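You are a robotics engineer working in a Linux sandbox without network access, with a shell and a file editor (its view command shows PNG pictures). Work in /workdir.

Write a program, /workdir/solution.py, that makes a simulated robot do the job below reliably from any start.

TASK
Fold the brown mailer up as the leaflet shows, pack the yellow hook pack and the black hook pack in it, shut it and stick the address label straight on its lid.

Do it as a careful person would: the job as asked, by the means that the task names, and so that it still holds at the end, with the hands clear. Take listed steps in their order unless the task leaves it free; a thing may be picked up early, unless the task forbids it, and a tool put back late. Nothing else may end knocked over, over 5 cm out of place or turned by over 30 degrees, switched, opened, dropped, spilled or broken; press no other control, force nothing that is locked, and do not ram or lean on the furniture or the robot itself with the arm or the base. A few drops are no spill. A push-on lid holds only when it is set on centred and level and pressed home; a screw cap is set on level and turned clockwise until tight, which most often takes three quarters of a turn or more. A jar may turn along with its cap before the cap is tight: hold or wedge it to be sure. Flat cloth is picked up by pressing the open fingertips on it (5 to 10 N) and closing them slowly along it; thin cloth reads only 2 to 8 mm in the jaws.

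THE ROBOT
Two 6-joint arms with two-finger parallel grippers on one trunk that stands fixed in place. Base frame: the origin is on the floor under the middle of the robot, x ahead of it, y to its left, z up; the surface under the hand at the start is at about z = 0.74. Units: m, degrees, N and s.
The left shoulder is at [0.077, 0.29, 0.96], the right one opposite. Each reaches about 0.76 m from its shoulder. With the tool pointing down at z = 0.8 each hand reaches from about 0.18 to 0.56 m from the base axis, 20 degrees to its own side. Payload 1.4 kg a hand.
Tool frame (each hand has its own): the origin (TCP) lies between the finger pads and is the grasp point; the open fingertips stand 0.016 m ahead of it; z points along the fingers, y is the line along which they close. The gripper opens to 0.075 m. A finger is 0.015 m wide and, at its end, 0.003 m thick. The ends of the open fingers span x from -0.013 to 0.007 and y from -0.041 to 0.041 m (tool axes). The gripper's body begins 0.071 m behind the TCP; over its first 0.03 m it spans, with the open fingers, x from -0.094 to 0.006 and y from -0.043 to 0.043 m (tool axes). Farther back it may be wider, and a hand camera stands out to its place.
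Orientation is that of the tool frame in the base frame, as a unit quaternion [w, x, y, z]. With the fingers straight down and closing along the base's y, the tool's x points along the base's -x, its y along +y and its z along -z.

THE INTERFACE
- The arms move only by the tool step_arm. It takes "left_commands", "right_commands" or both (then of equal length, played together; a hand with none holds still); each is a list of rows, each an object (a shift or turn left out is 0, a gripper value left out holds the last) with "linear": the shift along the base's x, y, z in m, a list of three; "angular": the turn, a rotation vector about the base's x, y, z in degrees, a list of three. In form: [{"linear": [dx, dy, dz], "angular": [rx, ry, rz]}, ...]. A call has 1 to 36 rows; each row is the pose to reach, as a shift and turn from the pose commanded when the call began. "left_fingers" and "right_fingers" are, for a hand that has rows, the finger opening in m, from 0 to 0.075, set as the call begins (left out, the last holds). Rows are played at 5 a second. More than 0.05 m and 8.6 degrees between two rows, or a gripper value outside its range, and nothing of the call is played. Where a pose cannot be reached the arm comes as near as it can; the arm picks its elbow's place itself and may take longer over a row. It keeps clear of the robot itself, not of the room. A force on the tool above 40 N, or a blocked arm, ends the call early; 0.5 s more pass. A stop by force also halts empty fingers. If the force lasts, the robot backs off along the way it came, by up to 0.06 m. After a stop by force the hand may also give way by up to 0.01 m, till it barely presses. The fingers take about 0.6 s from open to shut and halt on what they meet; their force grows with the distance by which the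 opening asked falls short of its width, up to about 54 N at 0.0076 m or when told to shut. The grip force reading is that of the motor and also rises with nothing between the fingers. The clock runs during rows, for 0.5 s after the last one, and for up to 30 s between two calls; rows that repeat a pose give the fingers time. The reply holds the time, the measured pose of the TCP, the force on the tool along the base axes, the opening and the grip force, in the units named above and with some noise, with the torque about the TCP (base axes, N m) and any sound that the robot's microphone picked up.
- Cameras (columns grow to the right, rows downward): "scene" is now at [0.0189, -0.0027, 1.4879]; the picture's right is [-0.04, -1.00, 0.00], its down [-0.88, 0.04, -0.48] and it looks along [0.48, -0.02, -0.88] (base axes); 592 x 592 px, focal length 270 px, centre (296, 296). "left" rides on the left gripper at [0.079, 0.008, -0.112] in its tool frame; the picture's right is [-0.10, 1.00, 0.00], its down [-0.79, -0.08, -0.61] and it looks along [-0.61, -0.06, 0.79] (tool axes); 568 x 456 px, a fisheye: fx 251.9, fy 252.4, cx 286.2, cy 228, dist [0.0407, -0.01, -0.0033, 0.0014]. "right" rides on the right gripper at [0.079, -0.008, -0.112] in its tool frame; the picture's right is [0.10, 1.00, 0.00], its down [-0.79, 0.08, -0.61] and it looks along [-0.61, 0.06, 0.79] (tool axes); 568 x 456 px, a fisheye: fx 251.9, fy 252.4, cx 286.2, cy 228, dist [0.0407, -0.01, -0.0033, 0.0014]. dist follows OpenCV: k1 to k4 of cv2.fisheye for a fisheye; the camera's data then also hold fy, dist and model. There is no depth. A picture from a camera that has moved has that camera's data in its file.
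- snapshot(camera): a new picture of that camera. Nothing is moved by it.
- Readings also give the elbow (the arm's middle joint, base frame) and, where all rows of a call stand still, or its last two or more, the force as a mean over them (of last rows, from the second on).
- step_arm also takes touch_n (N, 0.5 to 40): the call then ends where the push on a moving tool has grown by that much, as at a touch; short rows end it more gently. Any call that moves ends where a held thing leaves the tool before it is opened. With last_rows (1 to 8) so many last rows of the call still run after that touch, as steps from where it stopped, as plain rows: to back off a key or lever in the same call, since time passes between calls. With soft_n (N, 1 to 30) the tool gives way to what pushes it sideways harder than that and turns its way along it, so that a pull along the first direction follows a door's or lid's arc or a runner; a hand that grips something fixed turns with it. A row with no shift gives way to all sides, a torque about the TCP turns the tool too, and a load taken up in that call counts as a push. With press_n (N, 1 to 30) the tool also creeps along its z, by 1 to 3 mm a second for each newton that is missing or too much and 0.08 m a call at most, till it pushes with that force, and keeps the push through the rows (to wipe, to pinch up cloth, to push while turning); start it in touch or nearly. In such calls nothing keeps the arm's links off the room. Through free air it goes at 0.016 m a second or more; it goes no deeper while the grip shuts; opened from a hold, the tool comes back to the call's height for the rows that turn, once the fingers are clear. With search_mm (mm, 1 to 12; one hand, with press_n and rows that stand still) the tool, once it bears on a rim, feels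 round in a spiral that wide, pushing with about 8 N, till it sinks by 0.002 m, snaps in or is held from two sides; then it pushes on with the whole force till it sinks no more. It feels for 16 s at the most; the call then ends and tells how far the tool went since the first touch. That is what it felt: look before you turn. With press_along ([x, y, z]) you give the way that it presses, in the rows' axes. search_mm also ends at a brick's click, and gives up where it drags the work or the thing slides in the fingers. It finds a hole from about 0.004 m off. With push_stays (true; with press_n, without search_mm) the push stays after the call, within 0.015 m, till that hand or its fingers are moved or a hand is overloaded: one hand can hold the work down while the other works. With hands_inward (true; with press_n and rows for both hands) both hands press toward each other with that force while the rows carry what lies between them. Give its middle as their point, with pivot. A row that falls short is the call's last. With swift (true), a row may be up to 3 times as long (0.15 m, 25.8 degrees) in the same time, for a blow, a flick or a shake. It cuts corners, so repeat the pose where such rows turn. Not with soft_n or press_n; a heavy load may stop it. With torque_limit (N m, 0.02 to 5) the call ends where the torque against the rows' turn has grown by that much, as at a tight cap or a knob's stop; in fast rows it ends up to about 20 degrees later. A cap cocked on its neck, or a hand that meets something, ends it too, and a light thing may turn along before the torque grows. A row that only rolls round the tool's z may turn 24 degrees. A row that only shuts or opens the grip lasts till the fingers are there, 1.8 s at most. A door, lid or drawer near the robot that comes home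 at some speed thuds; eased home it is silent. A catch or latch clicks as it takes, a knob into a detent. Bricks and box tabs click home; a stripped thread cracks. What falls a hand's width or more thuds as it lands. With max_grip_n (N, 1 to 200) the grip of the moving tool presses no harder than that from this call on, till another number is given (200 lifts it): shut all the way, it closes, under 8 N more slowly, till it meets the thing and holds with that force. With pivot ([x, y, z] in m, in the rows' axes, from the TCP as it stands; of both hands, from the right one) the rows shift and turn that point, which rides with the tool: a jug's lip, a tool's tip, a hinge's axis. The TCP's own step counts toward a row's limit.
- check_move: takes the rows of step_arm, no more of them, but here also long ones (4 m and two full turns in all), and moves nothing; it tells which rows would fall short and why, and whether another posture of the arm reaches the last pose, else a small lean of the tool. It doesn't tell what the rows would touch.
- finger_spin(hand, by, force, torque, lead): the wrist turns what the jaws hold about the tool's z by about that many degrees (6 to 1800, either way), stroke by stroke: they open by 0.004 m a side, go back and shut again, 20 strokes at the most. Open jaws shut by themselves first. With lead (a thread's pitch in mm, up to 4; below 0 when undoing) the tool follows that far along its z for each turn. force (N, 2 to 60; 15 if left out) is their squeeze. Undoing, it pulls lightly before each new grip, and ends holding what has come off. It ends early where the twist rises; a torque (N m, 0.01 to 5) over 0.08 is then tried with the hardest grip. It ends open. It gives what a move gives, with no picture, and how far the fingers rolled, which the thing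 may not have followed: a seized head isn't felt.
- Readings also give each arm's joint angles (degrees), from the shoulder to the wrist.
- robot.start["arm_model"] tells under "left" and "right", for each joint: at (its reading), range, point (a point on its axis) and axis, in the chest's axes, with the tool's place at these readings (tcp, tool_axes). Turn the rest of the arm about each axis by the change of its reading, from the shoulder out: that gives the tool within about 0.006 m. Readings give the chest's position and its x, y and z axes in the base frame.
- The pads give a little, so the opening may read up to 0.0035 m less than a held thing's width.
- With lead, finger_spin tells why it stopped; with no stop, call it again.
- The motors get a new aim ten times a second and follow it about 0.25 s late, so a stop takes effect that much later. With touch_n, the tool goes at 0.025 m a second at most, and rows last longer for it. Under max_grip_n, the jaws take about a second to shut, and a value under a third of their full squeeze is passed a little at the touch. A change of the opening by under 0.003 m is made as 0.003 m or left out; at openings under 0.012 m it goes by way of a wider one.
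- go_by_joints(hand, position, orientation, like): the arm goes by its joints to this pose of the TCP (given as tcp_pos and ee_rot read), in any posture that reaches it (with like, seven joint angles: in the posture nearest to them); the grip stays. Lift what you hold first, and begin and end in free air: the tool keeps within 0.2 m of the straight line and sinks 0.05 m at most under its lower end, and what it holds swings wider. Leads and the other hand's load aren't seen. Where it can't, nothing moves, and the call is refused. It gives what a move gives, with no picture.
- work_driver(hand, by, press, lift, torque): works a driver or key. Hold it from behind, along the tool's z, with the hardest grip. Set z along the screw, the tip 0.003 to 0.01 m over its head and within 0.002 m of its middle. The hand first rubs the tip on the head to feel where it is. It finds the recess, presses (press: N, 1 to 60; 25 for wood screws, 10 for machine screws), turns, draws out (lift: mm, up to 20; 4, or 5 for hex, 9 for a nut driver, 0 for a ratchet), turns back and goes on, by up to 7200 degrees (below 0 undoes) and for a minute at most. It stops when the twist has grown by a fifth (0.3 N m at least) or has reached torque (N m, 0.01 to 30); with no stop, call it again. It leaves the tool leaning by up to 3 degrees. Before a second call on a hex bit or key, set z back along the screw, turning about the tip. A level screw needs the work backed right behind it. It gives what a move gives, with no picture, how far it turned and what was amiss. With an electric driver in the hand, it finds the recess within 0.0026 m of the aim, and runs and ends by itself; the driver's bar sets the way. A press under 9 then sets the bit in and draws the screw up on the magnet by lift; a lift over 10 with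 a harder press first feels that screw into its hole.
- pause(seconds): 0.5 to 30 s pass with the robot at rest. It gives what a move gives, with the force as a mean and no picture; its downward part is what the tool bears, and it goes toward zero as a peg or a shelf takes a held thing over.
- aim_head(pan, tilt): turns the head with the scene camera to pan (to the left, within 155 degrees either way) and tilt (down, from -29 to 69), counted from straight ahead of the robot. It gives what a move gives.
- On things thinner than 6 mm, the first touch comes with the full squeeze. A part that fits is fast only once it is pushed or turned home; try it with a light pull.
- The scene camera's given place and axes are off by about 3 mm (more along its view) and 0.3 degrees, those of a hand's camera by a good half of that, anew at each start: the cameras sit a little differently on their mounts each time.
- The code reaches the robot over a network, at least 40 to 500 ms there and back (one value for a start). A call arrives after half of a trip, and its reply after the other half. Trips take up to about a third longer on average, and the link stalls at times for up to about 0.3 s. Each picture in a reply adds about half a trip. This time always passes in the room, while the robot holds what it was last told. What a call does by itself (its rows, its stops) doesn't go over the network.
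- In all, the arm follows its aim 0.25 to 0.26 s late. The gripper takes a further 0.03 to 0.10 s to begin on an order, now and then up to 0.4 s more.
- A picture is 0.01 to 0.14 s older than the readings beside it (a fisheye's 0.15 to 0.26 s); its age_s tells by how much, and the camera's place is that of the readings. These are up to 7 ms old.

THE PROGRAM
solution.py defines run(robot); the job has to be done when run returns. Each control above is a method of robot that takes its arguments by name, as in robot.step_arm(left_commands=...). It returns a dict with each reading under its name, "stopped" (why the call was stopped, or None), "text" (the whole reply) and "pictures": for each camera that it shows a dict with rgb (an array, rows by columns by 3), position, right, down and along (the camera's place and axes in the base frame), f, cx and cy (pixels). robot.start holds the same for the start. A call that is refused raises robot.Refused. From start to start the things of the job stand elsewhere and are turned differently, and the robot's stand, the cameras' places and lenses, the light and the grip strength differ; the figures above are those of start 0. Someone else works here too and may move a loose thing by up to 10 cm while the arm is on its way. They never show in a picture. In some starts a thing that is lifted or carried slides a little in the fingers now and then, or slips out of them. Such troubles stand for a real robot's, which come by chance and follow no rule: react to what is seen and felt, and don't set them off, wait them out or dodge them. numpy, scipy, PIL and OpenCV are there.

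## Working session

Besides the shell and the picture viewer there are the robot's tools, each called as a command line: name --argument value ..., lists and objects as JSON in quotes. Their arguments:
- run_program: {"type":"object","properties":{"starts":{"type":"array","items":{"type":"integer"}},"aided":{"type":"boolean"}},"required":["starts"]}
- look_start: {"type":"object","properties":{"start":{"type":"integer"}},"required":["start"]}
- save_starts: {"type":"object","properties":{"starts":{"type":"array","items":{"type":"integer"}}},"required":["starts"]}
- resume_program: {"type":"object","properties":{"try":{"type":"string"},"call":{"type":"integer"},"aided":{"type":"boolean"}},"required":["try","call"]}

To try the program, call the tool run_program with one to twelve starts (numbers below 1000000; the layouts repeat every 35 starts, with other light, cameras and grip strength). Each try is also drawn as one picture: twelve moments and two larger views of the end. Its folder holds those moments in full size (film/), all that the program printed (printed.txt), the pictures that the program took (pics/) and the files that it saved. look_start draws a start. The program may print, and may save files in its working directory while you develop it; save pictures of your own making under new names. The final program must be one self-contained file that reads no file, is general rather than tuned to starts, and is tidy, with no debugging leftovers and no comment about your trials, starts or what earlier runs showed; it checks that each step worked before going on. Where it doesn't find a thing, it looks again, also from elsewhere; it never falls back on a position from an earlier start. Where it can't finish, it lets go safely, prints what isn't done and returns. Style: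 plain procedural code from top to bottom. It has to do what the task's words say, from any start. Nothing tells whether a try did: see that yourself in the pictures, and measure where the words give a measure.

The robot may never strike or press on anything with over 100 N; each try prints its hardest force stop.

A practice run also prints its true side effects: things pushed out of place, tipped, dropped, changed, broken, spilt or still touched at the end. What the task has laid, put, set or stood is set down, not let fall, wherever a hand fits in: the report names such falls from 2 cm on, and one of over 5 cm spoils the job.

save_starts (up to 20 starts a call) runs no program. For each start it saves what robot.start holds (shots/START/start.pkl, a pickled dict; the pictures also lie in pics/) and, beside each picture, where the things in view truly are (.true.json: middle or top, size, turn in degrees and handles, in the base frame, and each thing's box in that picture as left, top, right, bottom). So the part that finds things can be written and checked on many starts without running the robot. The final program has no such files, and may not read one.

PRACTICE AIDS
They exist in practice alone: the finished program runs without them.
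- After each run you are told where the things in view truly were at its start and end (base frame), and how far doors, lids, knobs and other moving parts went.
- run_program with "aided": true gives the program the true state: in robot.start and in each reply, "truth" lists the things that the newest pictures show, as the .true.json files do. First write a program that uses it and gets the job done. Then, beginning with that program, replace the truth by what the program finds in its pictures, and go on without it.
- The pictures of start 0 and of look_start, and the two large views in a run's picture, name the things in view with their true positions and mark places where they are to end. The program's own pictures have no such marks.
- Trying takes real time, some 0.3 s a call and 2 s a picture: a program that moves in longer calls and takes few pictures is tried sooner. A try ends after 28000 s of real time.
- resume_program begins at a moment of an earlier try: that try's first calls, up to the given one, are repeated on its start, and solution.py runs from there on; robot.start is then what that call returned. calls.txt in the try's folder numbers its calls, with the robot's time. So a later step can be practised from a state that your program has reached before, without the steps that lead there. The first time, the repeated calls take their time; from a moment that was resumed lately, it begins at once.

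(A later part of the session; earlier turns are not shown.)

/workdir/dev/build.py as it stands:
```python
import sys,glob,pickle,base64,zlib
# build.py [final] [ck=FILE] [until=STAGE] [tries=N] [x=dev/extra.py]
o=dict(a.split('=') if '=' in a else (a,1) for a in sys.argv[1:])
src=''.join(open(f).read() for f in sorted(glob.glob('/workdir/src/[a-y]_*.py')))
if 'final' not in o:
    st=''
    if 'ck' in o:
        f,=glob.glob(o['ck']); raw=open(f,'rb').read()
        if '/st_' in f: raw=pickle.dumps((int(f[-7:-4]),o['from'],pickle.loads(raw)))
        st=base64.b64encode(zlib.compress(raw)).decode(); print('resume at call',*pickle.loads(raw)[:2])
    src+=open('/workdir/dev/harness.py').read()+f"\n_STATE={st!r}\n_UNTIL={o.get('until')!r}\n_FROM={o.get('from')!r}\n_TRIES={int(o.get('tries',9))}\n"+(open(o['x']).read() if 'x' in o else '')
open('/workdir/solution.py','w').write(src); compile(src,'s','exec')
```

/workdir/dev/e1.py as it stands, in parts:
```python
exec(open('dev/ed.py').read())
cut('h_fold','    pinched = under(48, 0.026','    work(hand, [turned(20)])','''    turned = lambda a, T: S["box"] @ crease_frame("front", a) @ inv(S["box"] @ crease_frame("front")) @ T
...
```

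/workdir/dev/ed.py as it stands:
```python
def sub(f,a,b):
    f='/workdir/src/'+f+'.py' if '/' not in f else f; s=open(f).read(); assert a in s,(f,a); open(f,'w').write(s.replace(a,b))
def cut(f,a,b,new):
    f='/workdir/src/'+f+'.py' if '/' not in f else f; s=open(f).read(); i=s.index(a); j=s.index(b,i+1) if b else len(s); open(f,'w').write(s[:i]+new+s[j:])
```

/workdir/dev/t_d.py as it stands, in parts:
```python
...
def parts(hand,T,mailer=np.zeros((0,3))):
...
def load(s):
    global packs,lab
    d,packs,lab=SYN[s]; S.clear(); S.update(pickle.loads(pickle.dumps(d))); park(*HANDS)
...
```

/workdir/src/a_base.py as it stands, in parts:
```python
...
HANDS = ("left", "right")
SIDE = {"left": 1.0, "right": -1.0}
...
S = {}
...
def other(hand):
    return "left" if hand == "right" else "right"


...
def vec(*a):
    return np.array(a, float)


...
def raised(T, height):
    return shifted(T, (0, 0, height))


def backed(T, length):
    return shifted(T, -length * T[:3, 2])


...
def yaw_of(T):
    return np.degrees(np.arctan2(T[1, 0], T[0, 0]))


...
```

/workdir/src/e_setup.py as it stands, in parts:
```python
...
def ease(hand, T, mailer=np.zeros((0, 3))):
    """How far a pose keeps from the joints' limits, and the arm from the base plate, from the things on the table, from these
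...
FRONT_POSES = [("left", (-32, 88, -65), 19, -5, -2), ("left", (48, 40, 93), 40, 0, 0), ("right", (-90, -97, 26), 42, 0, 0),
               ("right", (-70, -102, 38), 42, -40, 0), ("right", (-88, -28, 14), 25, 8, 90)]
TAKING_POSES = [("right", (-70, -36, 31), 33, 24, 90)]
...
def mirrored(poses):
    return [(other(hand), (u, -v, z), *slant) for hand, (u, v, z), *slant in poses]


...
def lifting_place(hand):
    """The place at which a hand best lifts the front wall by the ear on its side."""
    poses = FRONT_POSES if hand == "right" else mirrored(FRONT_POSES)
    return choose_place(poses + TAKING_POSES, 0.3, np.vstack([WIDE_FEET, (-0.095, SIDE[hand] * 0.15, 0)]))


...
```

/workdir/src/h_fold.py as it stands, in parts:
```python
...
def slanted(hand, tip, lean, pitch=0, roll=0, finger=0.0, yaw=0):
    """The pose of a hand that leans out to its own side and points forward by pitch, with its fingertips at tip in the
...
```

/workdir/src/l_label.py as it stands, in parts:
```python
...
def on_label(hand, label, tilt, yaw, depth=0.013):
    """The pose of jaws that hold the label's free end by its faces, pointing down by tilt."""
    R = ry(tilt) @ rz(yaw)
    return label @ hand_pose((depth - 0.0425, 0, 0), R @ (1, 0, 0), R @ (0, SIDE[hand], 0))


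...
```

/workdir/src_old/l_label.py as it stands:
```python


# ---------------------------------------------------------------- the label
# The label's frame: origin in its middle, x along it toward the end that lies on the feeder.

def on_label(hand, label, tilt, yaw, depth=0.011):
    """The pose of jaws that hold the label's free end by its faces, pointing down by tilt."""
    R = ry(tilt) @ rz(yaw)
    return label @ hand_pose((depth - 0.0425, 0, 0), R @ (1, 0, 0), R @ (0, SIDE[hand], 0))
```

View /workdir/dev/m.png

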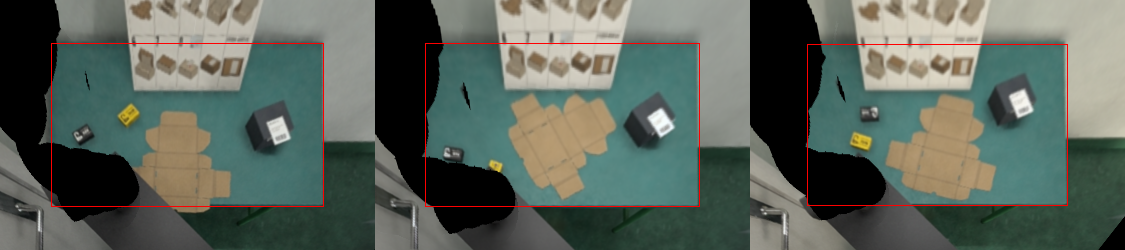

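```bash
cd /workdir; export OMP_NUM_THREADS=1 OPENBLAS_NUM_THREADS=1; python3 dev/build.py tries=3; time LIM=-3 python3 dev/dry2.py 4 15 19 27; sed -n 1,140p src/h_fold.py
```

```text
4 d(37,26,6)(43,10,12)(42,9,5)(42,10,5)(39,13,-3)
15 d(36,29,5)(37,18,7)(42,10,6)(41,11,6)(39,13,-3)
    -40 j r front_wall:raise_front_wall>let_go (22, -63, 88)
19 ddd(48,11,-1)(44,9,3)(44,8,4)(44,13,5)draw(44,5,-3)
    -13 obs r side_right:fold_back_ear>hop (79, -170, 44)
    -6 wall l pack_black:seek>park (169, 282, 251)
    -4 wall l back_wall:lift_lid>hop (50, 197, 107)
27 d(36,29,-4)(42,20,15)(41,17,7)(38,21,11)turn(44,14,-1)
    -13 j r stick_label:stick_label>lay_label (272, -41, 75)
    -5 j l shut_lid:shut_lid>go (56, 120, 229)
    -5 j l wing_left:crease_wing>hop (75, 147, 144)
    -5 j l side_left:fold_back_ear>hop (84, 170, 53)


# ---------------------------------------------------------------- working on the mailer

def slanted(hand, tip, lean, pitch=0, roll=0, finger=0.0, yaw=0):
    """The pose of a hand that leans out to its own side and points forward by pitch, with its fingertips at tip in the
    mailer's frame. Its camera faces the front at roll 0 and its own side at roll 90. With open jaws, finger leads from
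    their middle to the fingertip meant: above 0 the outer one at roll 0, the rear one at roll 90.
    yaw swings the leaning hand round toward the front."""
    s = SIDE[hand]
    R = rz(s * yaw) @ ry(-pitch) @ rx(-s * lean) @ rz(-s * roll)
    return S["box"] @ hand_pose(tip, R @ (0, 0, -1), R @ (-1, 0, 0), TIP + vec(0, s * finger, 0))


def easiest(hand, poses_for, choices):
    """The first of the choices whose poses the arm reaches with ease; else the one that comes nearest to that."""
    return max(choices, key=lambda choice: min(8, *(ease(hand, T) for T in poses_for(choice))))


def along_box(v):
    return S["box"][:3, :3] @ np.asarray(v, float)


def outward(name, angle):
    return along_box(crease_frame(name, angle)[:3, 0])


def tangent(name, angle):
    return along_box(crease_frame(name, angle)[:3, 2])


def hold(hand, u, v, lean, pitch=0, roll=0, force=23, width=0, yaw=0):
    """Presses the mailer onto the table with the fingertips, with this force or as hard as the soft wrist allows."""
    T = slanted(hand, (u, v, CARD), lean, pitch, roll, yaw=yaw)
    force *= min(1, 22 / angle_between(T, wound_up(hand, T, (0, 0, -force))))
    hop(hand, raised(T, 0.025), width=width)
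    move({hand: [T, (T, (0, 0, -force))]}, speed=0.08)
    S["hold"] = hand, T, force


def let_go(height):
    hand, T, _ = S.pop("hold")
    move({hand: [T, raised(T, height)]}, speed=0.12)


def release(width=0.03, back=0.06):
    """Opens the holding hand and draws it back along its fingers."""
    hand, T, _ = S.pop("hold")
    move({hand: T})
    grip({hand: width}, 2, max_grip_n=200)
    move({hand: backed(T, back)})


def work(hand, steps, **options):
    """Moves a hand through poses and forces, while the holding hand pushes the other way."""
    steps = [step if isinstance(step, tuple) else (step, np.zeros(3)) for step in steps]
    paths = {hand: steps}
    if "hold" in S:
        holder, T, force = S["hold"]
        twist = lambda U, push: np.cross(apply(U, TIP) - apply(T, TIP), push)[2] / STIFFNESS[5]
        paths[holder] = [(hand_pose(apply(T, TIP), *(rz(-twist(U, push)) @ T[:3, [2, 0]]).T), vec(-0.7 * push[0], -0.7 * push[1], -force))
                         for U, push in steps]
    move(paths, **options)


def insist(hand, limit, rest):
    """Pushes harder, up to a limit, till the fingertips are where they are aimed."""
    for _ in range(2):
        q = motor_joints(hand, S["aim"][hand])[0]
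        tip = lambda force: apply(arm_frames(hand, q + wind_up(hand, q, force))[4], TIP)
        give = np.stack([tip(0.1 * axis) - tip(np.zeros(3)) for axis in np.eye(3)], 1) / 0.1
        push = S["push"][hand] + np.linalg.solve(give, apply(S["aim"][hand], TIP) - apply(tool(hand), TIP))
        work(hand, [(S["aim"][hand], push * min(1, limit / np.linalg.norm(push)))], rest=rest)


def spring(name, angle):
    """The moment (N m) with which a crease resists at this angle."""
    length = np.ptp(apply(UNCREASE[name], PANELS[name][2])[:, 1])
    return 0.014 * length * np.clip(angle - S["angles"][name], 0, 8 + 0.39 * max(angle, 0))


def bend(hand, name, radius, way, rest=0):
    """Pushes a panel round its crease with the shut fingertips.
    way: rows of the angle, the place along the crease, and the hand's lean, pitch and roll."""
    way = np.array(way, float)
    legs = [np.linspace(a, b, 1 + max(1, int(abs(b[0] - a[0]) / 12)))[1:] for a, b in zip(way, way[1:])]
    work(hand, [(slanted(hand, on_arc(name, angle, radius, along, 0.0045), *attitude), spring(name, angle) / radius * tangent(name, angle))
                for angle, along, *attitude in np.vstack([way[:1]] + legs)], speed=0.07, rest=rest)


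def way_aside(hand):
    """The way to a pose out at a hand's own side, from where it does not hide the mailer."""
    up = at_least(S["aim"][hand], 0.09)
    aside = [slanted(hand, (u, SIDE[hand] * v, 0.13), 15, 15, 45) for u, v in ((0, 0.21), (0.04, 0.24), (-0.05, 0.18))]
    return [up] + swing(hand, up, easiest(hand, lambda T: [T], aside))


def step_aside(*hands):
    travel({hand: way_aside(hand) for hand in hands})
    for hand in hands:
        renew_command(hand)


# ---------------------------------------------------------------- the front and the back wall

def flick(hand, name):
    """Pushes a fingertip against a flat ear's edge and drags the edge up, so that it stays a little up.
    Gives how much higher than thought the fingertip felt the table."""
    edge = lambda a, r=0.053: slanted(hand, on_arc(name, a, r, SIDE[hand] * 0.08, 0.0015), 8, finger=0.03)
    beside = edge(0, 0.06)
    hop(hand, raised(beside, 0.03), width=0.06)
    move({hand: [raised(beside, 0.008), beside, (beside, (0, 0, -3))]}, speed=0.06, rest=1)
    level = tool(hand)[2, 3] - beside[2, 3]
    start, down, inward = raised(beside, level), vec(0, 0, -1.5), -5 * outward(name, 0)
    work(hand, [raised(start, 0.002), start, (start, down), (raised(edge(0), level), down + inward)], speed=0.02, rest=2)
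    work(hand, [(raised(edge(0), level), inward)], rest=2)
    work(hand, [(raised(edge(a), level), 1.2 * tangent(name, a) - 5 * outward(name, a)) for a in (8, 16, 24, 32)], speed=0.03, rest=8)
    work(hand, [raised(edge(32), level), raised(edge(32, 0.065), level)], speed=0.08)
    return level


def lift_front_wall(hand):
    """Gets under a front ear, pinches it and lifts the front wall off the table by it."""
    s, name = SIDE[hand], hand + " front ear"
    hold(other(hand), -0.015, s * -0.02, 40, -8)
    level = flick(hand, name)
    under = lambda a, r, u, lean, width: raised(slanted(hand, on_arc(name, a, r, s * u, 0.0015), lean, finger=width / 2), level)
    work(hand, [raised(under(0, 0.066, 0.082, 25, 0.03), 0.015)], fingers={hand: 0.03})
    work(hand, [raised(under(0, r, 0.082, 30, 0.03), 0.0015) for r in (0.064, 0.045)], speed=0.04)
    work(hand, [under(20, 0.04, 0.085, 38, 0.03), under(35, 0.032, 0.088, 42, 0.03), under(48, 0.026, 0.09, 42, 0.018)], speed=0.05)
    turned = lambda a, T: S["box"] @ crease_frame("front", a) @ inv(S["box"] @ crease_frame("front")) @ T
    skewed = [under(48, 0.026, 0.09, 42, 0.003) @ pose(ry(-skew), TIP - ry(-skew) @ TIP) for skew in (0, 5, 10, 15)]
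    pinched = easiest(hand, lambda T: [T, turned(40, T)], skewed)
    top = next((a for a in (40, 37, 34) if ease(hand, turned(a, pinched)) > -3), 31)
    work(hand, [pinched], fingers={hand: 0}, rest=3)
    require(opening(hand) > 0.001, "the front ear was not caught")
    work(hand, [(turned(a, pinched), vec(0, 0, 2.5)) for a in (5, 15, 27, top)], speed=0.05, rest=8)
    work(hand, [turned(20, pinched)])
    work(hand, [turned(20, pinched)], fingers={hand: 0.02}, rest=2)
    work(hand, [backed(turned(20, pinched), 0.06)])
real	0m42.137s
user	1m18.905s
sys	0m0.108s
```

```bash
cd /workdir; sed -n 140,301p src/h_fold.py
```

```text
    work(hand, [backed(turned(20, pinched), 0.06)])
    let_go(0.06)
    S["angles"].update({"front": 19, name: 25})
    step_aside(*HANDS)
    track("front")
    require(S["angles"]["front"] > 10, "the front wall did not stay off the table")


def raise_front_wall():
    """Pushes the lifted front wall up by its edge, with the front finger, and on past upright."""
    ends = lambda hand, pitch: [slanted(hand, (u, SIDE[hand] * 0.026, z), 25, pitch, 90) for u, z in ((-0.093, 0.013), (-0.093, 0.085), (-0.01, 0.06))]
    hand = max(HANDS, key=lambda hand: min(*(ease(hand, T) for T in ends(hand, 4)),
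                                           ease(other(hand), slanted(other(hand), (0.048, SIDE[hand] * -0.04, 0.085), 40))))
    pitch = easiest(hand, lambda pitch: ends(hand, pitch), (8, 3, -1))
    along, start, width = -SIDE[hand] * 0.03, S["angles"]["front"], 0.066
    hold(other(hand), 0.048, SIDE[hand] * -0.04, 40)
    finger_at = lambda point, lean=25, pitch=pitch: slanted(hand, point, lean, pitch, 90, -width / 2)
    at_edge = lambda a, out=0.0: backed(finger_at(on_arc("front", a, 0.061, along, 0.0015) - (out, 0, 0)), -0.011)
    on_face = lambda a, radius, behind: finger_at(on_arc("front", a, radius, along, behind), 30, 8)
    hop(hand, raised(at_edge(start, 0.01), 0.04), width=width)
    work(hand, [at_edge(start, 0.01), at_edge(start, 0.002)]
         + [(at_edge(a), along_box(4 * ry(-min(30, 90 - a))[:, 0])) for a in np.linspace(start + 2, 70, 4)], speed=0.06)
    work(hand, [(on_face(a, 0.049, 0.0015), spring("front", a) / 0.049 * tangent("front", a)) for a in (85, 98, 112)], speed=0.07, rest=10)
    work(hand, [on_face(80, 0.05, 0.002), on_face(50, 0.055, 0.003), raised(on_face(50, 0.055, 0.003), 0.05)])
    let_go(0.09)
    S["angles"]["front"] = 59
    step_aside(*HANDS)
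    track("front")
    require(S["angles"]["front"] > 42, "the front wall did not stay up")


def pinch(hand, T, width, over, back=0.055):
    """Comes along the fingers to pose T and shuts the jaws on the card there."""
    hop(hand, backed(T, back), over, width)
    move({hand: T}, speed=0.1)
    grip({hand: 0})
    require(opening(hand) > 0.001, f"the {hand} hand did not catch the card")


def on_front_wall(hand, angle, along, lean):
    return slanted(hand, on_arc("front", angle, 0.032, along), lean, 90 - angle, 90)


def pinch_front_wall(hand, along, lean):
    """Pinches the front wall; close to the robot the fingers come more steeply than it stands. Gives their angle."""
    now = np.clip(S["angles"]["front"], 66, 88)
    at = lambda angle: slanted(hand, on_arc("front", now, 0.032, along), lean, 90 - angle, 90)
    angle = easiest(hand, lambda angle: [at(angle), backed(at(angle), 0.05)], np.linspace(now, max(now, 84), 4))
    pinch(hand, at(angle), 0.04 if now > 75 else 0.06 + 0.0008 * (angle - now), 0.1, back=0.05)
    return angle


def hold_front_wall(hand, place=None, angle=88):
    """Pinches the front wall, stands it upright, slides the mailer to a place by it and holds it down there."""
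    along = -0.042 * SIDE[hand]
    at_angle = lambda a: on_front_wall(hand, a, along, 35)
    move({hand: [(at_angle(a), (0, 0, -3)) for a in np.linspace(pinch_front_wall(hand, along, 35), angle, 3)[1:]]}, speed=0.08)
    S["angles"]["front"] = angle
    if place is not None:
        S["box"] = place
        move({hand: raised(at_angle(angle), 0.002), other(hand): way_aside(other(hand))[-1]}, speed=0.08, rest=1)
        S["box"] = shifted(place, (tool(hand) - S["aim"][hand])[:3, 3] * (1, 1, 0))
    move({hand: [at_angle(angle), (at_angle(angle), (0, 0, -8))]})
    S["hold"] = hand, at_angle(angle), 8


def bring_to(place):
    """Slides the mailer to a place by its front wall, unless it is about there."""
    if distance(S["box"], place) > 0.015 or angle_between(S["box"], place) > 5:
        front = S["angles"]["front"]
        landed = lambda angle: place @ inv(S["box"]) @ on_front_wall("right", angle, 0.042, 35)
        hold_front_wall("right", place, easiest("right", lambda angle: [landed(angle), backed(landed(angle), 0.06)], (68, 75, 82, 88)))
        release(0.066)
        S["angles"]["front"] = front
        step_aside(*HANDS)
        track("front", "back", "lid")


def on_wing(back, lid, fold):
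    """The pose, in the mailer's frame, of the left jaws on the lid's wing: at these slopes of the back wall and the lid,
    and this fold of the wing."""
    return placings({"back": back, "lid": lid - back, "left wing": fold})["left wing"] @ hand_pose((0.168, 0.09, 0.0015), (-0.06, -1, 0))


def lift_lid(place):
    """Lifts the blank by its front wall and trails it to a place, takes the wing of the lid that is then off the table,
    sets the blank down and pulls the lid up."""
    hand, holder = "left", "right"
    grasp = lambda angle: inv(S["box"]) @ on_front_wall(holder, angle, 0.03, 30)
    landed = easiest(holder, lambda T: [T, backed(T, 0.045)], [place @ grasp(angle) for angle in (66, 72, 78, 84)])
    bent = max(0, S["angles"]["back"] - 4)
    drooping = pose(ry(19), (-0.003, 0, -0.023)) @ on_wing(4 + bent, 10 + bent, 22)
    aloft = easiest(hand, lambda T: [T @ drooping, backed(T @ drooping, 0.07)],
                    [place @ pose(rz(yaw) @ rx(15), (0, -0.02, 0.1)) for yaw in (0, 7, 14, 21)])
    pinch_front_wall(holder, 0.03, 30)
    hop(hand, backed(aloft @ drooping, 0.07), 0.1, 0.066)
    move({holder: [raised(S["aim"][holder], 0.03), aloft @ grasp(66)]}, speed=0.1, rest=2)
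    move({hand: aloft @ drooping}, speed=0.1)
    grip({hand: 0})
    caught = opening(hand) > 0.001
    S["box"] = place
    move({holder: [raised(landed, 0.04), landed],
          hand: [raised(place @ on_wing(12, 12, 24), 0.025), place @ on_wing(24, 24, 26)]}, speed=0.08)
    require(caught, "the lid's wing was not caught")
    S["hold"] = holder, landed, 0
    release(0.05, 0.045)
    hold(holder, -0.02, 0, 15, 20, 90, force=15)
    S["angles"].update({"back": 22, "lid": 2, "left wing": 26})
    track()
    strain = lambda a: np.sign(a) * min(abs(a), 8 + 0.37 * abs(a))
    work(hand, [(S["box"] @ on_wing(back, lid, fold), (0.057 * strain(back) - 0.049 * strain(lid - back)) * tangent("back", back))
                for back, lid, fold in ((24, 24, 26), (42, 39, 26), (60, 54, 23), (80, 70, 20), (100, 86, 18))], speed=0.07, rest=3)
    work(hand, [S["box"] @ on_wing(75, 70, 15), S["box"] @ on_wing(52, 52, 12)], speed=0.07)
    work(hand, [S["aim"][hand]], fingers={hand: 0.03}, rest=2)
    work(hand, [backed(S["aim"][hand], 0.06)])
    let_go(0.09)
    S["angles"].update({"back": 46, "lid": 0, "left wing": 10})
    step_aside(*HANDS)
    track("back", also=[{"back": 0}])
    require(S["angles"]["back"] > 30, "the lid did not stay up")


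def behind_lid(hand, angle, radius, pitch, v=0.058, yaw=0):
    """The pose of shut fingers that come from the side behind the lid, at this angle of the back wall."""
    lean, roll = (np.interp(angle, (122, 160), ends) for ends in ((62, 32), (0, 45)))
    return slanted(hand, on_arc("back", angle, radius, SIDE[hand] * v, 0.0065), lean, pitch, roll, yaw=yaw)


def push_lid(hand, way, rest=0):
    """Pushes the back wall round its crease by the lid. way: rows of the angle, the radius, the hand's pitch and, if any, its yaw."""
    work(hand, [(behind_lid(hand, angle, radius, pitch, 0.058, *yaw), spring("back", angle) / radius * tangent("back", angle))
                for angle, radius, pitch, *yaw in way], speed=0.08, rest=rest)


def leave_lid(hand, *angles):
    """Lets the back wall spring back through these angles and takes the fingers out to the side."""
    at = lambda angle, v, yaw: behind_lid(hand, angle, 0.084, max(0, 70 - angle), v, yaw)
    yaw = easiest(hand, lambda yaw: [at(angles[-1], v, yaw) for v in (0.058, 0.15)], (0, 8, 16))
    work(hand, [at(angle, 0.058, yaw * (angle < 105)) for angle in angles] + [at(angles[-1], 0.15, yaw)], speed=0.1)


def raise_back_wall():
    """Bends the back wall far over, by the lid, so that it comes to rest about upright."""
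    bring_to(choose_place(BACK_POSES + TAKING_POSES, 0.23, WIDE_FEET)[0])
    start = np.clip(S["angles"]["back"] - 16, 25, 50)
    yaw = easiest("right", lambda yaw: [slanted("right", (-0.012, -0.172, z), 42, 0, 90, yaw=yaw) for z in (CARD, 0.03)], (0, 15, -15, 30, 45))
    hold("right", -0.012, -0.172, 42, 0, 90, width=0.07, yaw=yaw)
    held = tool("right")
    yaw = easiest("left", lambda yaw: [behind_lid("left", start, 0.11, 20, v, yaw) for v in (0.15, 0.058)], (0, 8, 16, 24))
    go("left", behind_lid("left", start, 0.11, 20, 0.15, yaw), 0)
    push_lid("left", [(start, 0.11, 20, yaw), (55, 0.095, 14, yaw / 2), (70, 0.082, 8), (90, 0.075, 0), (105, 0.076, 0), (122, 0.078, 5)], 1)
    rest, S["angles"]["back"] = S["angles"]["back"], 118
    track()
    S["angles"]["back"] = rest
    push_lid("left", [(122, 0.078, 5), (137, 0.078, 10), (150, 0.076, 15), (168, 0.074, 15)], 2)
    insist("left", 11, rest=3)
    S["hold"] = "right", shifted(S["hold"][1], (tool("right") - held)[:3, 3] * (1, 1, 0)), S["hold"][2]
    leave_lid("left", 132, 118, 100, 76)
    let_go(0.09)
    S["angles"].update({"back": 88, "left back ear": -18, "right back ear": -18})
    step_aside(*HANDS)
    track("front", "back")
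```

```bash
cd /workdir; cat src/i_walls.py
```

```text
# ---------------------------------------------------------------- the ears and the side walls

def fold_back_ear(hand):
    """Reaches behind a back ear, under the lid's wing, and pushes it round till it lies against its wall."""
    name, along = hand + " back ear", -SIDE[hand] * 0.088
    at = lambda angle, radius, *slant, up=0: raised(slanted(hand, on_arc(name, angle, radius, along, 0.0045), *slant), up)
    beside = at(-24, 0.075, 49, 46, 95)
    hop(hand, backed(beside, 0.025), width=0)
    work(hand, [beside, at(-24, 0.05, 49, 46, 95)], speed=0.1)
    bend(hand, name, 0.043, [(angle, along, *slant) for angle, *slant in (
        (-15, 49, 47, 95), (10, 49, 52, 90), (45, 49, 50, 90), (70, 46, 38, 90), (92, 36, 32, 90), (128, 35, 32, 90), (170, 40, 44, 90))], rest=4)
    work(hand, [at(145, 0.048, 38, 38, 90, up=0.007), at(120, 0.054, 38, 36, 90, up=0.025), at(112, 0.055, 38, 30, 90, up=0.055)])
    S["angles"][name] = 88


def fold_front_ear(hand):
    s, name = SIDE[hand], hand + " front ear"
    hop(hand, slanted(hand, on_arc(name, -18, 0.039, s * 0.092, 0.0045), 50, 15, 90), width=0)
    bend(hand, name, 0.039, [(angle, s * along, lean, pitch, 90) for angle, along, lean, pitch in (
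        (-18, 0.092, 50, 15), (75, 0.092, 50, 15), (100, 0.093, 50, 0), (125, 0.097, 45, -10), (166, 0.1, 40, -12))], rest=4)
    work(hand, [slanted(hand, on_arc(name, 110, 0.045, s * 0.1, 0.005), 45, 0, 90), slanted(hand, (-0.01, s * 0.1, 0.09), 45, 10, 90)])
    S["angles"][name] = 88


def right_back_wall(hand):
    """Pushes the back wall upright by the lid."""
    start = np.clip(S["angles"]["back"] - 22, 40, 60)
    yaw = easiest(hand, lambda yaw: [behind_lid(hand, start, 0.084, 70 - start, v, yaw) for v in (0.15, 0.058)], (0, 8, 16))
    go(hand, behind_lid(hand, start, 0.084, 70 - start, 0.15, yaw), 0)
    push_lid(hand, [(start, 0.084, 70 - start, yaw), (78, 0.082, 5, yaw / 2), (100, 0.08, 0)], 3)
    leave_lid(hand, 72)


def get_under_side(hand, pitch):
    """Tilts the mailer by its front wall, so that a side flap leaves the table, and slips the fingers under the flap."""
    s = SIDE[hand]
    holder, held, force = S["hold"]
    under = lambda v: slanted(hand, (-0.03, s * v, 0.007), 35, pitch)
    hop(hand, raised(under(0.235), 0.02), width=0)
    edge = S["box"] @ pose(p=(0, -s * 0.088, 0))
    move({holder: [(held, (0, 0, -2)), edge @ pose(rx(s * 11)) @ inv(edge) @ held]}, speed=0.08, rest=1)
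    move({hand: [raised(under(0.215), 0.008), under(0.19)]}, speed=0.1)
    hinge = S["box"] @ crease_frame("front")
    upright = hinge @ pose(ry(-3)) @ inv(hinge) @ held
    move({holder: [held, (upright, (0, 0, -force))]}, speed=0.08)
    S["hold"] = holder, upright, force
    S["angles"].update({hand + " outer": 11, hand + " top": 8, hand + " inner": 7})
    track()


def roll_side(hand, pitch):
    """Lifts a side flap, rolls it over the ears and pinches it together, so that its tabs come to their slots."""

    def step(outer, top, inner, radius, u, push, lean, pitch, width=0.0):
        panel = placings({hand + " outer": outer, hand + " top": top, hand + " inner": inner})[hand + " inner"]
        point = apply(panel, (u, SIDE[hand] * (0.1561 + radius), -0.0025))
        return slanted(hand, point, lean, pitch, finger=-width / 2), push * along_box(panel[:3, 2])

    work(hand, [step(15, 2, 2, 0.038, -0.028, 0.2, 42, pitch), step(35, 8, 6, 0.038, -0.025, 0.4, 55, min(pitch, 30)),
                step(50, 11, 9, 0.04, -0.02, 0.5, 62, 25)], speed=0.08)
    work(hand, [step(*way, 25, 0.06) for way in (
        (60, 14, 11, 0.04, -0.015, 0.6, 62), (75, 18, 14, 0.04, -0.015, 0.6, 62), (90, 22, 18, 0.04, -0.015, 0.8, 60),
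        (90, 35, 30, 0.04, -0.015, 1, 45), (90, 50, 40, 0.038, -0.015, 1.2, 34))],
        speed=0.07, fingers={hand: 0.06})
    work(hand, [step(90, 68, 55, 0.033, 0, 1.7, 21, 35, 0.046)], speed=0.05, fingers={hand: 0.046})
    work(hand, [step(90, 80, 72, 0.038, 0.015, 1, 6, 46, 0.028)], speed=0.05, fingers={hand: 0.028})
    work(hand, [astride(hand, 0.078)], speed=0.05)
    work(hand, [astride(hand)], speed=0.05, fingers={hand: 0.011}, rest=1)
    grip({hand: 0}, 5, max_grip_n=6)
    require(0.007 < opening(hand) < 0.016, f"the {hand} side wall did not roll over")
    S["angles"].update({hand + " outer": 90, hand + " top": 85, hand + " inner": 95, "back": 88})


def astride(hand, v=0.085, z=0.024):
    """The pose of jaws that come from the front over a rolled side wall; a little lower, their throat bears on it."""
    return slanted(hand, (0.036, SIDE[hand] * v, z), 0, 52)


def lock_side(hand):
    """Presses on the rolled side wall till its tabs click home. Its ears let it down only with both walls upright,
    so the other hand rights the back wall, which the squeeze then keeps, and takes the front wall again."""
    helper, pressing = other(hand), astride(hand, z=0.017)
    for rightings in range(4):
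        work(hand, [(pressing, (0, 0, -7))], rest=3)
        if not S["clicks"] and (rightings or hand == "right"):
            grip({hand: 0.014})
            grip({hand: 0}, 5, max_grip_n=10)
        if S["clicks"] or rightings == 3:
            break
        release()
        step_aside(helper)
        S["hold"] = hand, pressing, 7
        right_back_wall(helper)
        step_aside(helper)
        move({hand: astride(hand, z=0.028)})
        hold_front_wall(helper, angle=91)
    work(hand, [astride(hand)])
    work(hand, [astride(hand), astride(hand, z=0.035), astride(hand, z=0.09)], speed=0.08, fingers={hand: 0.035}, max_grip_n=200)
    release()
    S["angles"].update(front=90 if S["clicks"] else 52, back=90 if S["clicks"] else 80)
    step_aside(*HANDS)
    require(S["clicks"], f"the tabs of the {hand} side wall did not click home")
    track("lid")


def fold_side(hand):
    """Folds a side's ears in, rolls its flap over them and locks it."""
    if S.get("side") != hand:
        S.update(side=hand, clicks=0)
    if not S["clicks"]:
        place, _ = choose_place(SIDE_POSES) if hand == "left" else choose_place(mirrored(SIDE_POSES) + PACKING_POSES, left=0.19)
        hold_front_wall(other(hand), place)
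        track("back")
        pitch = easiest(hand, lambda pitch: [slanted(hand, (-0.03, SIDE[hand] * 0.235, 0.007), 35, pitch)], (30, 35, 25, 20, 15))
        if S["angles"][hand + " outer"] < 25:
            fold_back_ear(hand)
            fold_front_ear(hand)
            if hand == "left":
                right_back_wall(hand)
            get_under_side(hand, pitch)
        else:
            hop(hand, slanted(hand, (-0.03, SIDE[hand] * 0.18, 0.03), 42, pitch), 0.1, 0)
        roll_side(hand, pitch)
        lock_side(hand)


def press_sides():
    """Presses both side walls right down, on their tops."""
    for hand in HANDS:
        on_top = lambda lean: slanted(hand, (-0.01, SIDE[hand] * 0.081, 0.0645), lean, 22, 90)
        T = on_top(easiest(hand, lambda lean: [raised(on_top(lean), 0.045)], (-8, -3, 3, 10, 20)))
        hop(hand, raised(T, 0.02), 0.11, 0)
        move({hand: [T, (T, (0, 0, -13))]}, speed=0.06, rest=3)
        move({hand: [T, raised(T, 0.04)]})
        step_aside(hand)
```

```bash
cd /workdir; cat > dev/t_d2.py <<'EOF'
__name__='x'
exec(open('/workdir/dev/t_d.py').read())
for s in (15,27,4):
    load(s)
    places={h:lifting_place(h) for h in HANDS}; print(s,{h:(p[0][:2,3],round(yaw_of(p[0])),round(p[1],1)) for h,p in places.items()})
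    lifter = min(HANDS, key=lambda hand: places[hand][1] + 0.05 * SIDE[hand]); S['box']=places[lifter][0]
    ends = lambda hand, pitch: [slanted(hand, (u, SIDE[hand] * 0.026, z), 25, pitch, 90) for u, z in ((-0.093, 0.013), (-0.093, 0.085), (-0.01, 0.06))]
    for hand in HANDS:
        print(' ',hand,[min(parts(hand,T).items(),key=lambda t:t[1]) for T in ends(hand,4)], min(parts(other(hand), slanted(other(hand), (0.048, SIDE[hand] * -0.04, 0.085), 40)).items(),key=lambda t:t[1]))
    for hand,tip,*sl in (FRONT_POSES if lifter=='right' else mirrored(FRONT_POSES))+TAKING_POSES: print('    ',hand,tip,min(parts(hand,slanted(hand,vec(*tip)/1000,*sl)).items(),key=lambda t:t[1]))
EOF
python3 dev/t_d2.py
```

```text
15 {'left': (array([0.348, 0.271]), -2, np.float64(3.3)), 'right': (array([0.363, 0.288]), 5, np.float64(0.2))}
  left [('plate', 12), ('plate', 12), ('j', 23)] ('j', -39)
  right [('j', 10), ('j', -13), ('j', -44)] ('j', 25)
     left (-32, 88, -65) ('things', 29)
     left (48, 40, 93) ('j', 24)
     right (-90, -97, 26) ('plate', 13)
     right (-70, -102, 38) ('j', 16)
     right (-88, -28, 14) ('j', 17)
     right (-70, -36, 31) ('plate', 16)
27 {'left': (array([0.36 , 0.286]), -4, np.float64(9.0)), 'right': (array([0.407, 0.3  ]), 0, np.float64(31.5))}
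  left [('j', 6), ('j', 6), ('j', 12)] ('j', 2)
  right [('j', -9), ('j', -21), ('j', -39)] ('j', 17)
     right (-32, -88, -65) ('j', 14)
     right (48, -40, 93) ('j', 0)
     left (-90, 97, 26) ('plate', 10)
     left (-70, 102, 38) ('j', -8)
     left (-88, 28, 14) ('j', 4)
     right (-70, -36, 31) ('plate', 8)
4 {'left': (array([0.368, 0.194]), 0, np.float64(0.6)), 'right': (array([0.367, 0.258]), 6, np.float64(0.1))}
  left [('plate', 14), ('plate', 14), ('j', 31)] ('j', -28)
  right [('plate', 19), ('plate', 19), ('j', -25)] ('j', 31)
     left (-32, 88, -65) ('plate', 34)
     left (48, 40, 93) ('j', 29)
     right (-90, -97, 26) ('plate', 17)
     right (-70, -102, 38) ('j', 21)
     right (-88, -28, 14) ('plate', 20)
     right (-70, -36, 31) ('plate', 19)
```

```bash
cd /workdir; python3 - <<'EOF'
exec(open('dev/ed.py').read())
cut('src/h_fold.py','    ends = lambda hand, pitch: [slanted(hand, (u, SIDE[hand] * 0.026','    along, start, width = -SIDE[hand] * 0.03','''
    def room(hand, lean, pitch):
        ends = [slanted(hand, (u, SIDE[hand] * 0.026, z), *slant, 90)
                for u, z, *slant in ((-0.093, 0.013, lean, pitch), (-0.093, 0.085, lean, pitch), (-0.01, 0.046, lean + 5, 8))]
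        return min(8, ease(other(hand), slanted(other(hand), (0.048, SIDE[hand] * -0.04, 0.085), 40)), *(ease(hand, T) for T in ends))

    hand, lean, pitch = max(((hand, lean, pitch) for lean in (25, 32, 39) for pitch in (8, 3, -1) for hand in HANDS), key=lambda way: room(*way))
''')
sub('src/h_fold.py','lambda point, lean=25, pitch=pitch:','lambda point, lean=lean, pitch=pitch:')
sub('src/h_fold.py','along, behind), 30, 8)','along, behind), lean + 5, 8)')
EOF
sed -n '/^def raise_front_wall/,/hop(hand/p' src/h_fold.py; cat src/l_label.py
```

```text
def raise_front_wall():
    """Pushes the lifted front wall up by its edge, with the front finger, and on past upright."""

    def room(hand, lean, pitch):
        ends = [slanted(hand, (u, SIDE[hand] * 0.026, z), *slant, 90)
                for u, z, *slant in ((-0.093, 0.013, lean, pitch), (-0.093, 0.085, lean, pitch), (-0.01, 0.046, lean + 5, 8))]
        return min(8, ease(other(hand), slanted(other(hand), (0.048, SIDE[hand] * -0.04, 0.085), 40)), *(ease(hand, T) for T in ends))

    hand, lean, pitch = max(((hand, lean, pitch) for lean in (25, 32, 39) for pitch in (8, 3, -1) for hand in HANDS), key=lambda way: room(*way))
    along, start, width = -SIDE[hand] * 0.03, S["angles"]["front"], 0.066
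    hold(other(hand), 0.048, SIDE[hand] * -0.04, 40)
    finger_at = lambda point, lean=lean, pitch=pitch: slanted(hand, point, lean, pitch, 90, -width / 2)
    at_edge = lambda a, out=0.0: backed(finger_at(on_arc("front", a, 0.061, along, 0.0015) - (out, 0, 0)), -0.011)
    on_face = lambda a, radius, behind: finger_at(on_arc("front", a, radius, along, behind), lean + 5, 8)
    hop(hand, raised(at_edge(start, 0.01), 0.04), width=width)


# ---------------------------------------------------------------- the label

LABEL_PLACE = pose(p=(0, -0.02, 0.063))


def on_label(hand, label, tilt, yaw, depth=0.013):
    """The pose of jaws that hold the label's free end by its faces, pointing down by tilt."""
    R = ry(tilt) @ rz(yaw)
    return label @ hand_pose((depth - 0.0425, 0, 0), R @ (1, 0, 0), R @ (0, SIDE[hand], 0))


def laid(hand, slope, yaw):
    """The pose of the jaws when the label's far end lies in its place and the label rises from there at this slope."""
    free, a = 0.072, np.radians(slope)
    return on_label(hand, S["box"] @ shifted(LABEL_PLACE, (free * (1 - np.cos(a)), 0, free * np.sin(a))), 25 + 0.6 * max(0, 24 - slope), yaw)


def dab(u):
    return slanted("left", (u, LABEL_PLACE[1, 3], 0.065), 22, 0, 90)


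def press_label(u):
    move({"left": [raised(dab(u), 0.008), dab(u), (dab(u), (0, 0, -5))]}, speed=0.06, rest=2)


def leave_label(u):
    move({"left": [dab(u), raised(dab(u), 0.008)]}, speed=0.06)


def labelled():
    """Whether the label lies on the lid."""
    park(*HANDS)
    track()
    place = S["box"] @ LABEL_PLACE
    return fit_solids([look("scene")], white_vote, place[:3, 3], 0.09, lambda x: [apply(nudged(place, x), LABEL)], vec(6, 6, 6))[1] > 0.5


def lay_label():
    """Peels the label off its feeder, lays it on the lid far end first, and holds it there with the other hand while the jaws let go."""
    hand = "right"
    label = seek("label", find_label, hand)
    tilt, yaw = max(((t, y) for t in (25, 20, 15, 11, 35, 45) for y in range(-40, 41, 5)), key=lambda way: min(
        10, ease(hand, on_label(hand, label, *way)), ease(hand, raised(backed(on_label(hand, label, *way), 0.04), 0.06)),
        ease(hand, laid(hand, 8, way[1])), ease(hand, laid(hand, 31, way[1]))) - 0.05 * (abs(way[0] - 25) + abs(way[1])))
    go(hand, raised(backed(on_label(hand, label, tilt, yaw), 0.03), 0.06), 0.024)
    seen, agreement = fit_label(look(hand), label, 2)
    require(agreement > 0.6 and distance(seen, label) < 0.02, "the label is no longer where it was")
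    take = on_label(hand, seen, tilt, yaw)
    move({hand: [backed(take, 0.035), take]}, speed=0.06)
    settle(hand)
    grip({hand: 0})
    move({hand: [shifted(take, seen[:3, :3] @ d) for d in ((-0.005, 0, 0.01), (-0.01, 0, 0.025), (-0.02, 0, 0.05), (-0.03, 0, 0.085))]}, speed=0.04)
    over = raised(laid(hand, 31, yaw), 0.015)
    hop(hand, over, 0.16)
    settle(hand)
    usual = shifted(S["box"] @ LABEL_PLACE, along_box((0.0425, 0, 0.015))) @ pose(ry(31)) @ pose(p=(-0.0425, 0, 0))
    moved = lambda x: nudged(S["box"], x) @ inv(S["box"])
    x, agreement = fit_solids([look("scene")], white_vote, usual[:3, 3], 0.09, lambda x: [apply(moved(x) @ usual, LABEL)], vec(4, 4, 3))
    require(agreement > 0.5, "the label is not in the fingers")
    lay = lambda slope: inv(moved(x)) @ laid(hand, slope, yaw)
    move({hand: raised(lay(31), 0.012)}, speed=0.03)
    settle(hand)
    move({hand: [lay(slope) for slope in (31, 24, 16, 8)]}, speed=0.03)
    hop("left", raised(dab(0.032), 0.015), 0.13, 0)
    press_label(0.032)
    leave_label(0.032)
    press_label(0.016)
    opened = raised(lay(8), 0.003)
    move({hand: opened}, fingers={hand: 0.012}, rest=2)
    move({hand: shifted(opened, along_box((-0.025, 0, 0.008)))}, speed=0.03)
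    move({hand: shifted(opened, along_box((-0.025, SIDE[hand] * 0.14, 0.06)))})
    leave_label(0.016)


def stick_label():
    if not labelled():
        lay_label()
    hop("left", raised(dab(0), 0.008), 0.073, 0)
    for u in (0, -0.012, -0.024, -0.036):
        press_label(u)
        leave_label(u)
    step_aside(*HANDS)
    require(labelled(), "the label does not lie on the lid")
```

```bash
cd /workdir; cat > dev/t_d2.py <<'EOF'
__name__='x'
exec(open('/workdir/dev/t_d.py').read())
for s in (27,15,4,33):
    load(s); print(s,lab[:3,3],round(yaw_of(lab)))
    for hand in HANDS:
      for ys in (range(-40,41,5),range(-90,91,5)):
        best=max(((min(ease(hand, on_label(hand, lab, t,y)), ease(hand, raised(backed(on_label(hand, lab, t,y), 0.03), 0.06))),t,y) for t in (25,20,15,11,5,35,45) for y in ys))
        print('  ',hand,np.round(best), parts(hand,on_label(hand,lab,*best[1:])))
EOF
python3 dev/t_d2.py
```

```text
27 [0.719 0.129 0.815] 79
   left [-48.  45. -40.] {'j': -48, 'plate': 168, 'wall': 198, 'things': 19, 'card': 470}
   left [ 15.  45. -55.] {'j': 18, 'plate': 162, 'wall': 194, 'things': 15, 'card': 470}
   right [ 12.  15. -20.] {'j': 13, 'plate': 162, 'wall': 316, 'things': 12, 'card': 470}
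   right [ 12.  15. -20.] {'j': 13, 'plate': 162, 'wall': 316, 'things': 12, 'card': 470}
15 [0.644 0.094 0.815] 66
   left [ 18.  45. -35.] {'j': 21, 'plate': 144, 'wall': 191, 'things': 18, 'card': 470}
   left [ 18.  45. -35.] {'j': 21, 'plate': 144, 'wall': 191, 'things': 18, 'card': 470}
   right [18.  5. 15.] {'j': 21, 'plate': 148, 'wall': 327, 'things': 18, 'card': 470}
   right [18.  5. 15.] {'j': 21, 'plate': 148, 'wall': 327, 'things': 18, 'card': 470}
4 [0.713 0.163 0.815] 67
   left [ 17.  45. -40.] {'j': 19, 'plate': 167, 'wall': 165, 'things': 17, 'card': 470}
   left [ 17.  45. -40.] {'j': 19, 'plate': 167, 'wall': 165, 'things': 17, 'card': 470}
   right [  9.  11. -20.] {'j': 9, 'plate': 146, 'wall': 275, 'things': 9, 'card': 470}
   right [  9.  11. -20.] {'j': 9, 'plate': 146, 'wall': 275, 'things': 9, 'card': 470}
33 [ 0.334 -0.346  0.815] 34
   left [-92.   5. -40.] {'j': -92, 'plate': -27, 'wall': 185, 'things': 13, 'card': 470}
   left [ -9.  45. -75.] {'j': 29, 'plate': -9, 'wall': 183, 'things': 7, 'card': 470}
   right [-1. 15. 30.] {'j': 0, 'plate': 0, 'wall': 408, 'things': 17, 'card': 470}
   right [-1. 15. 30.] {'j': 0, 'plate': 0, 'wall': 408, 'things': 17, 'card': 470}
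```

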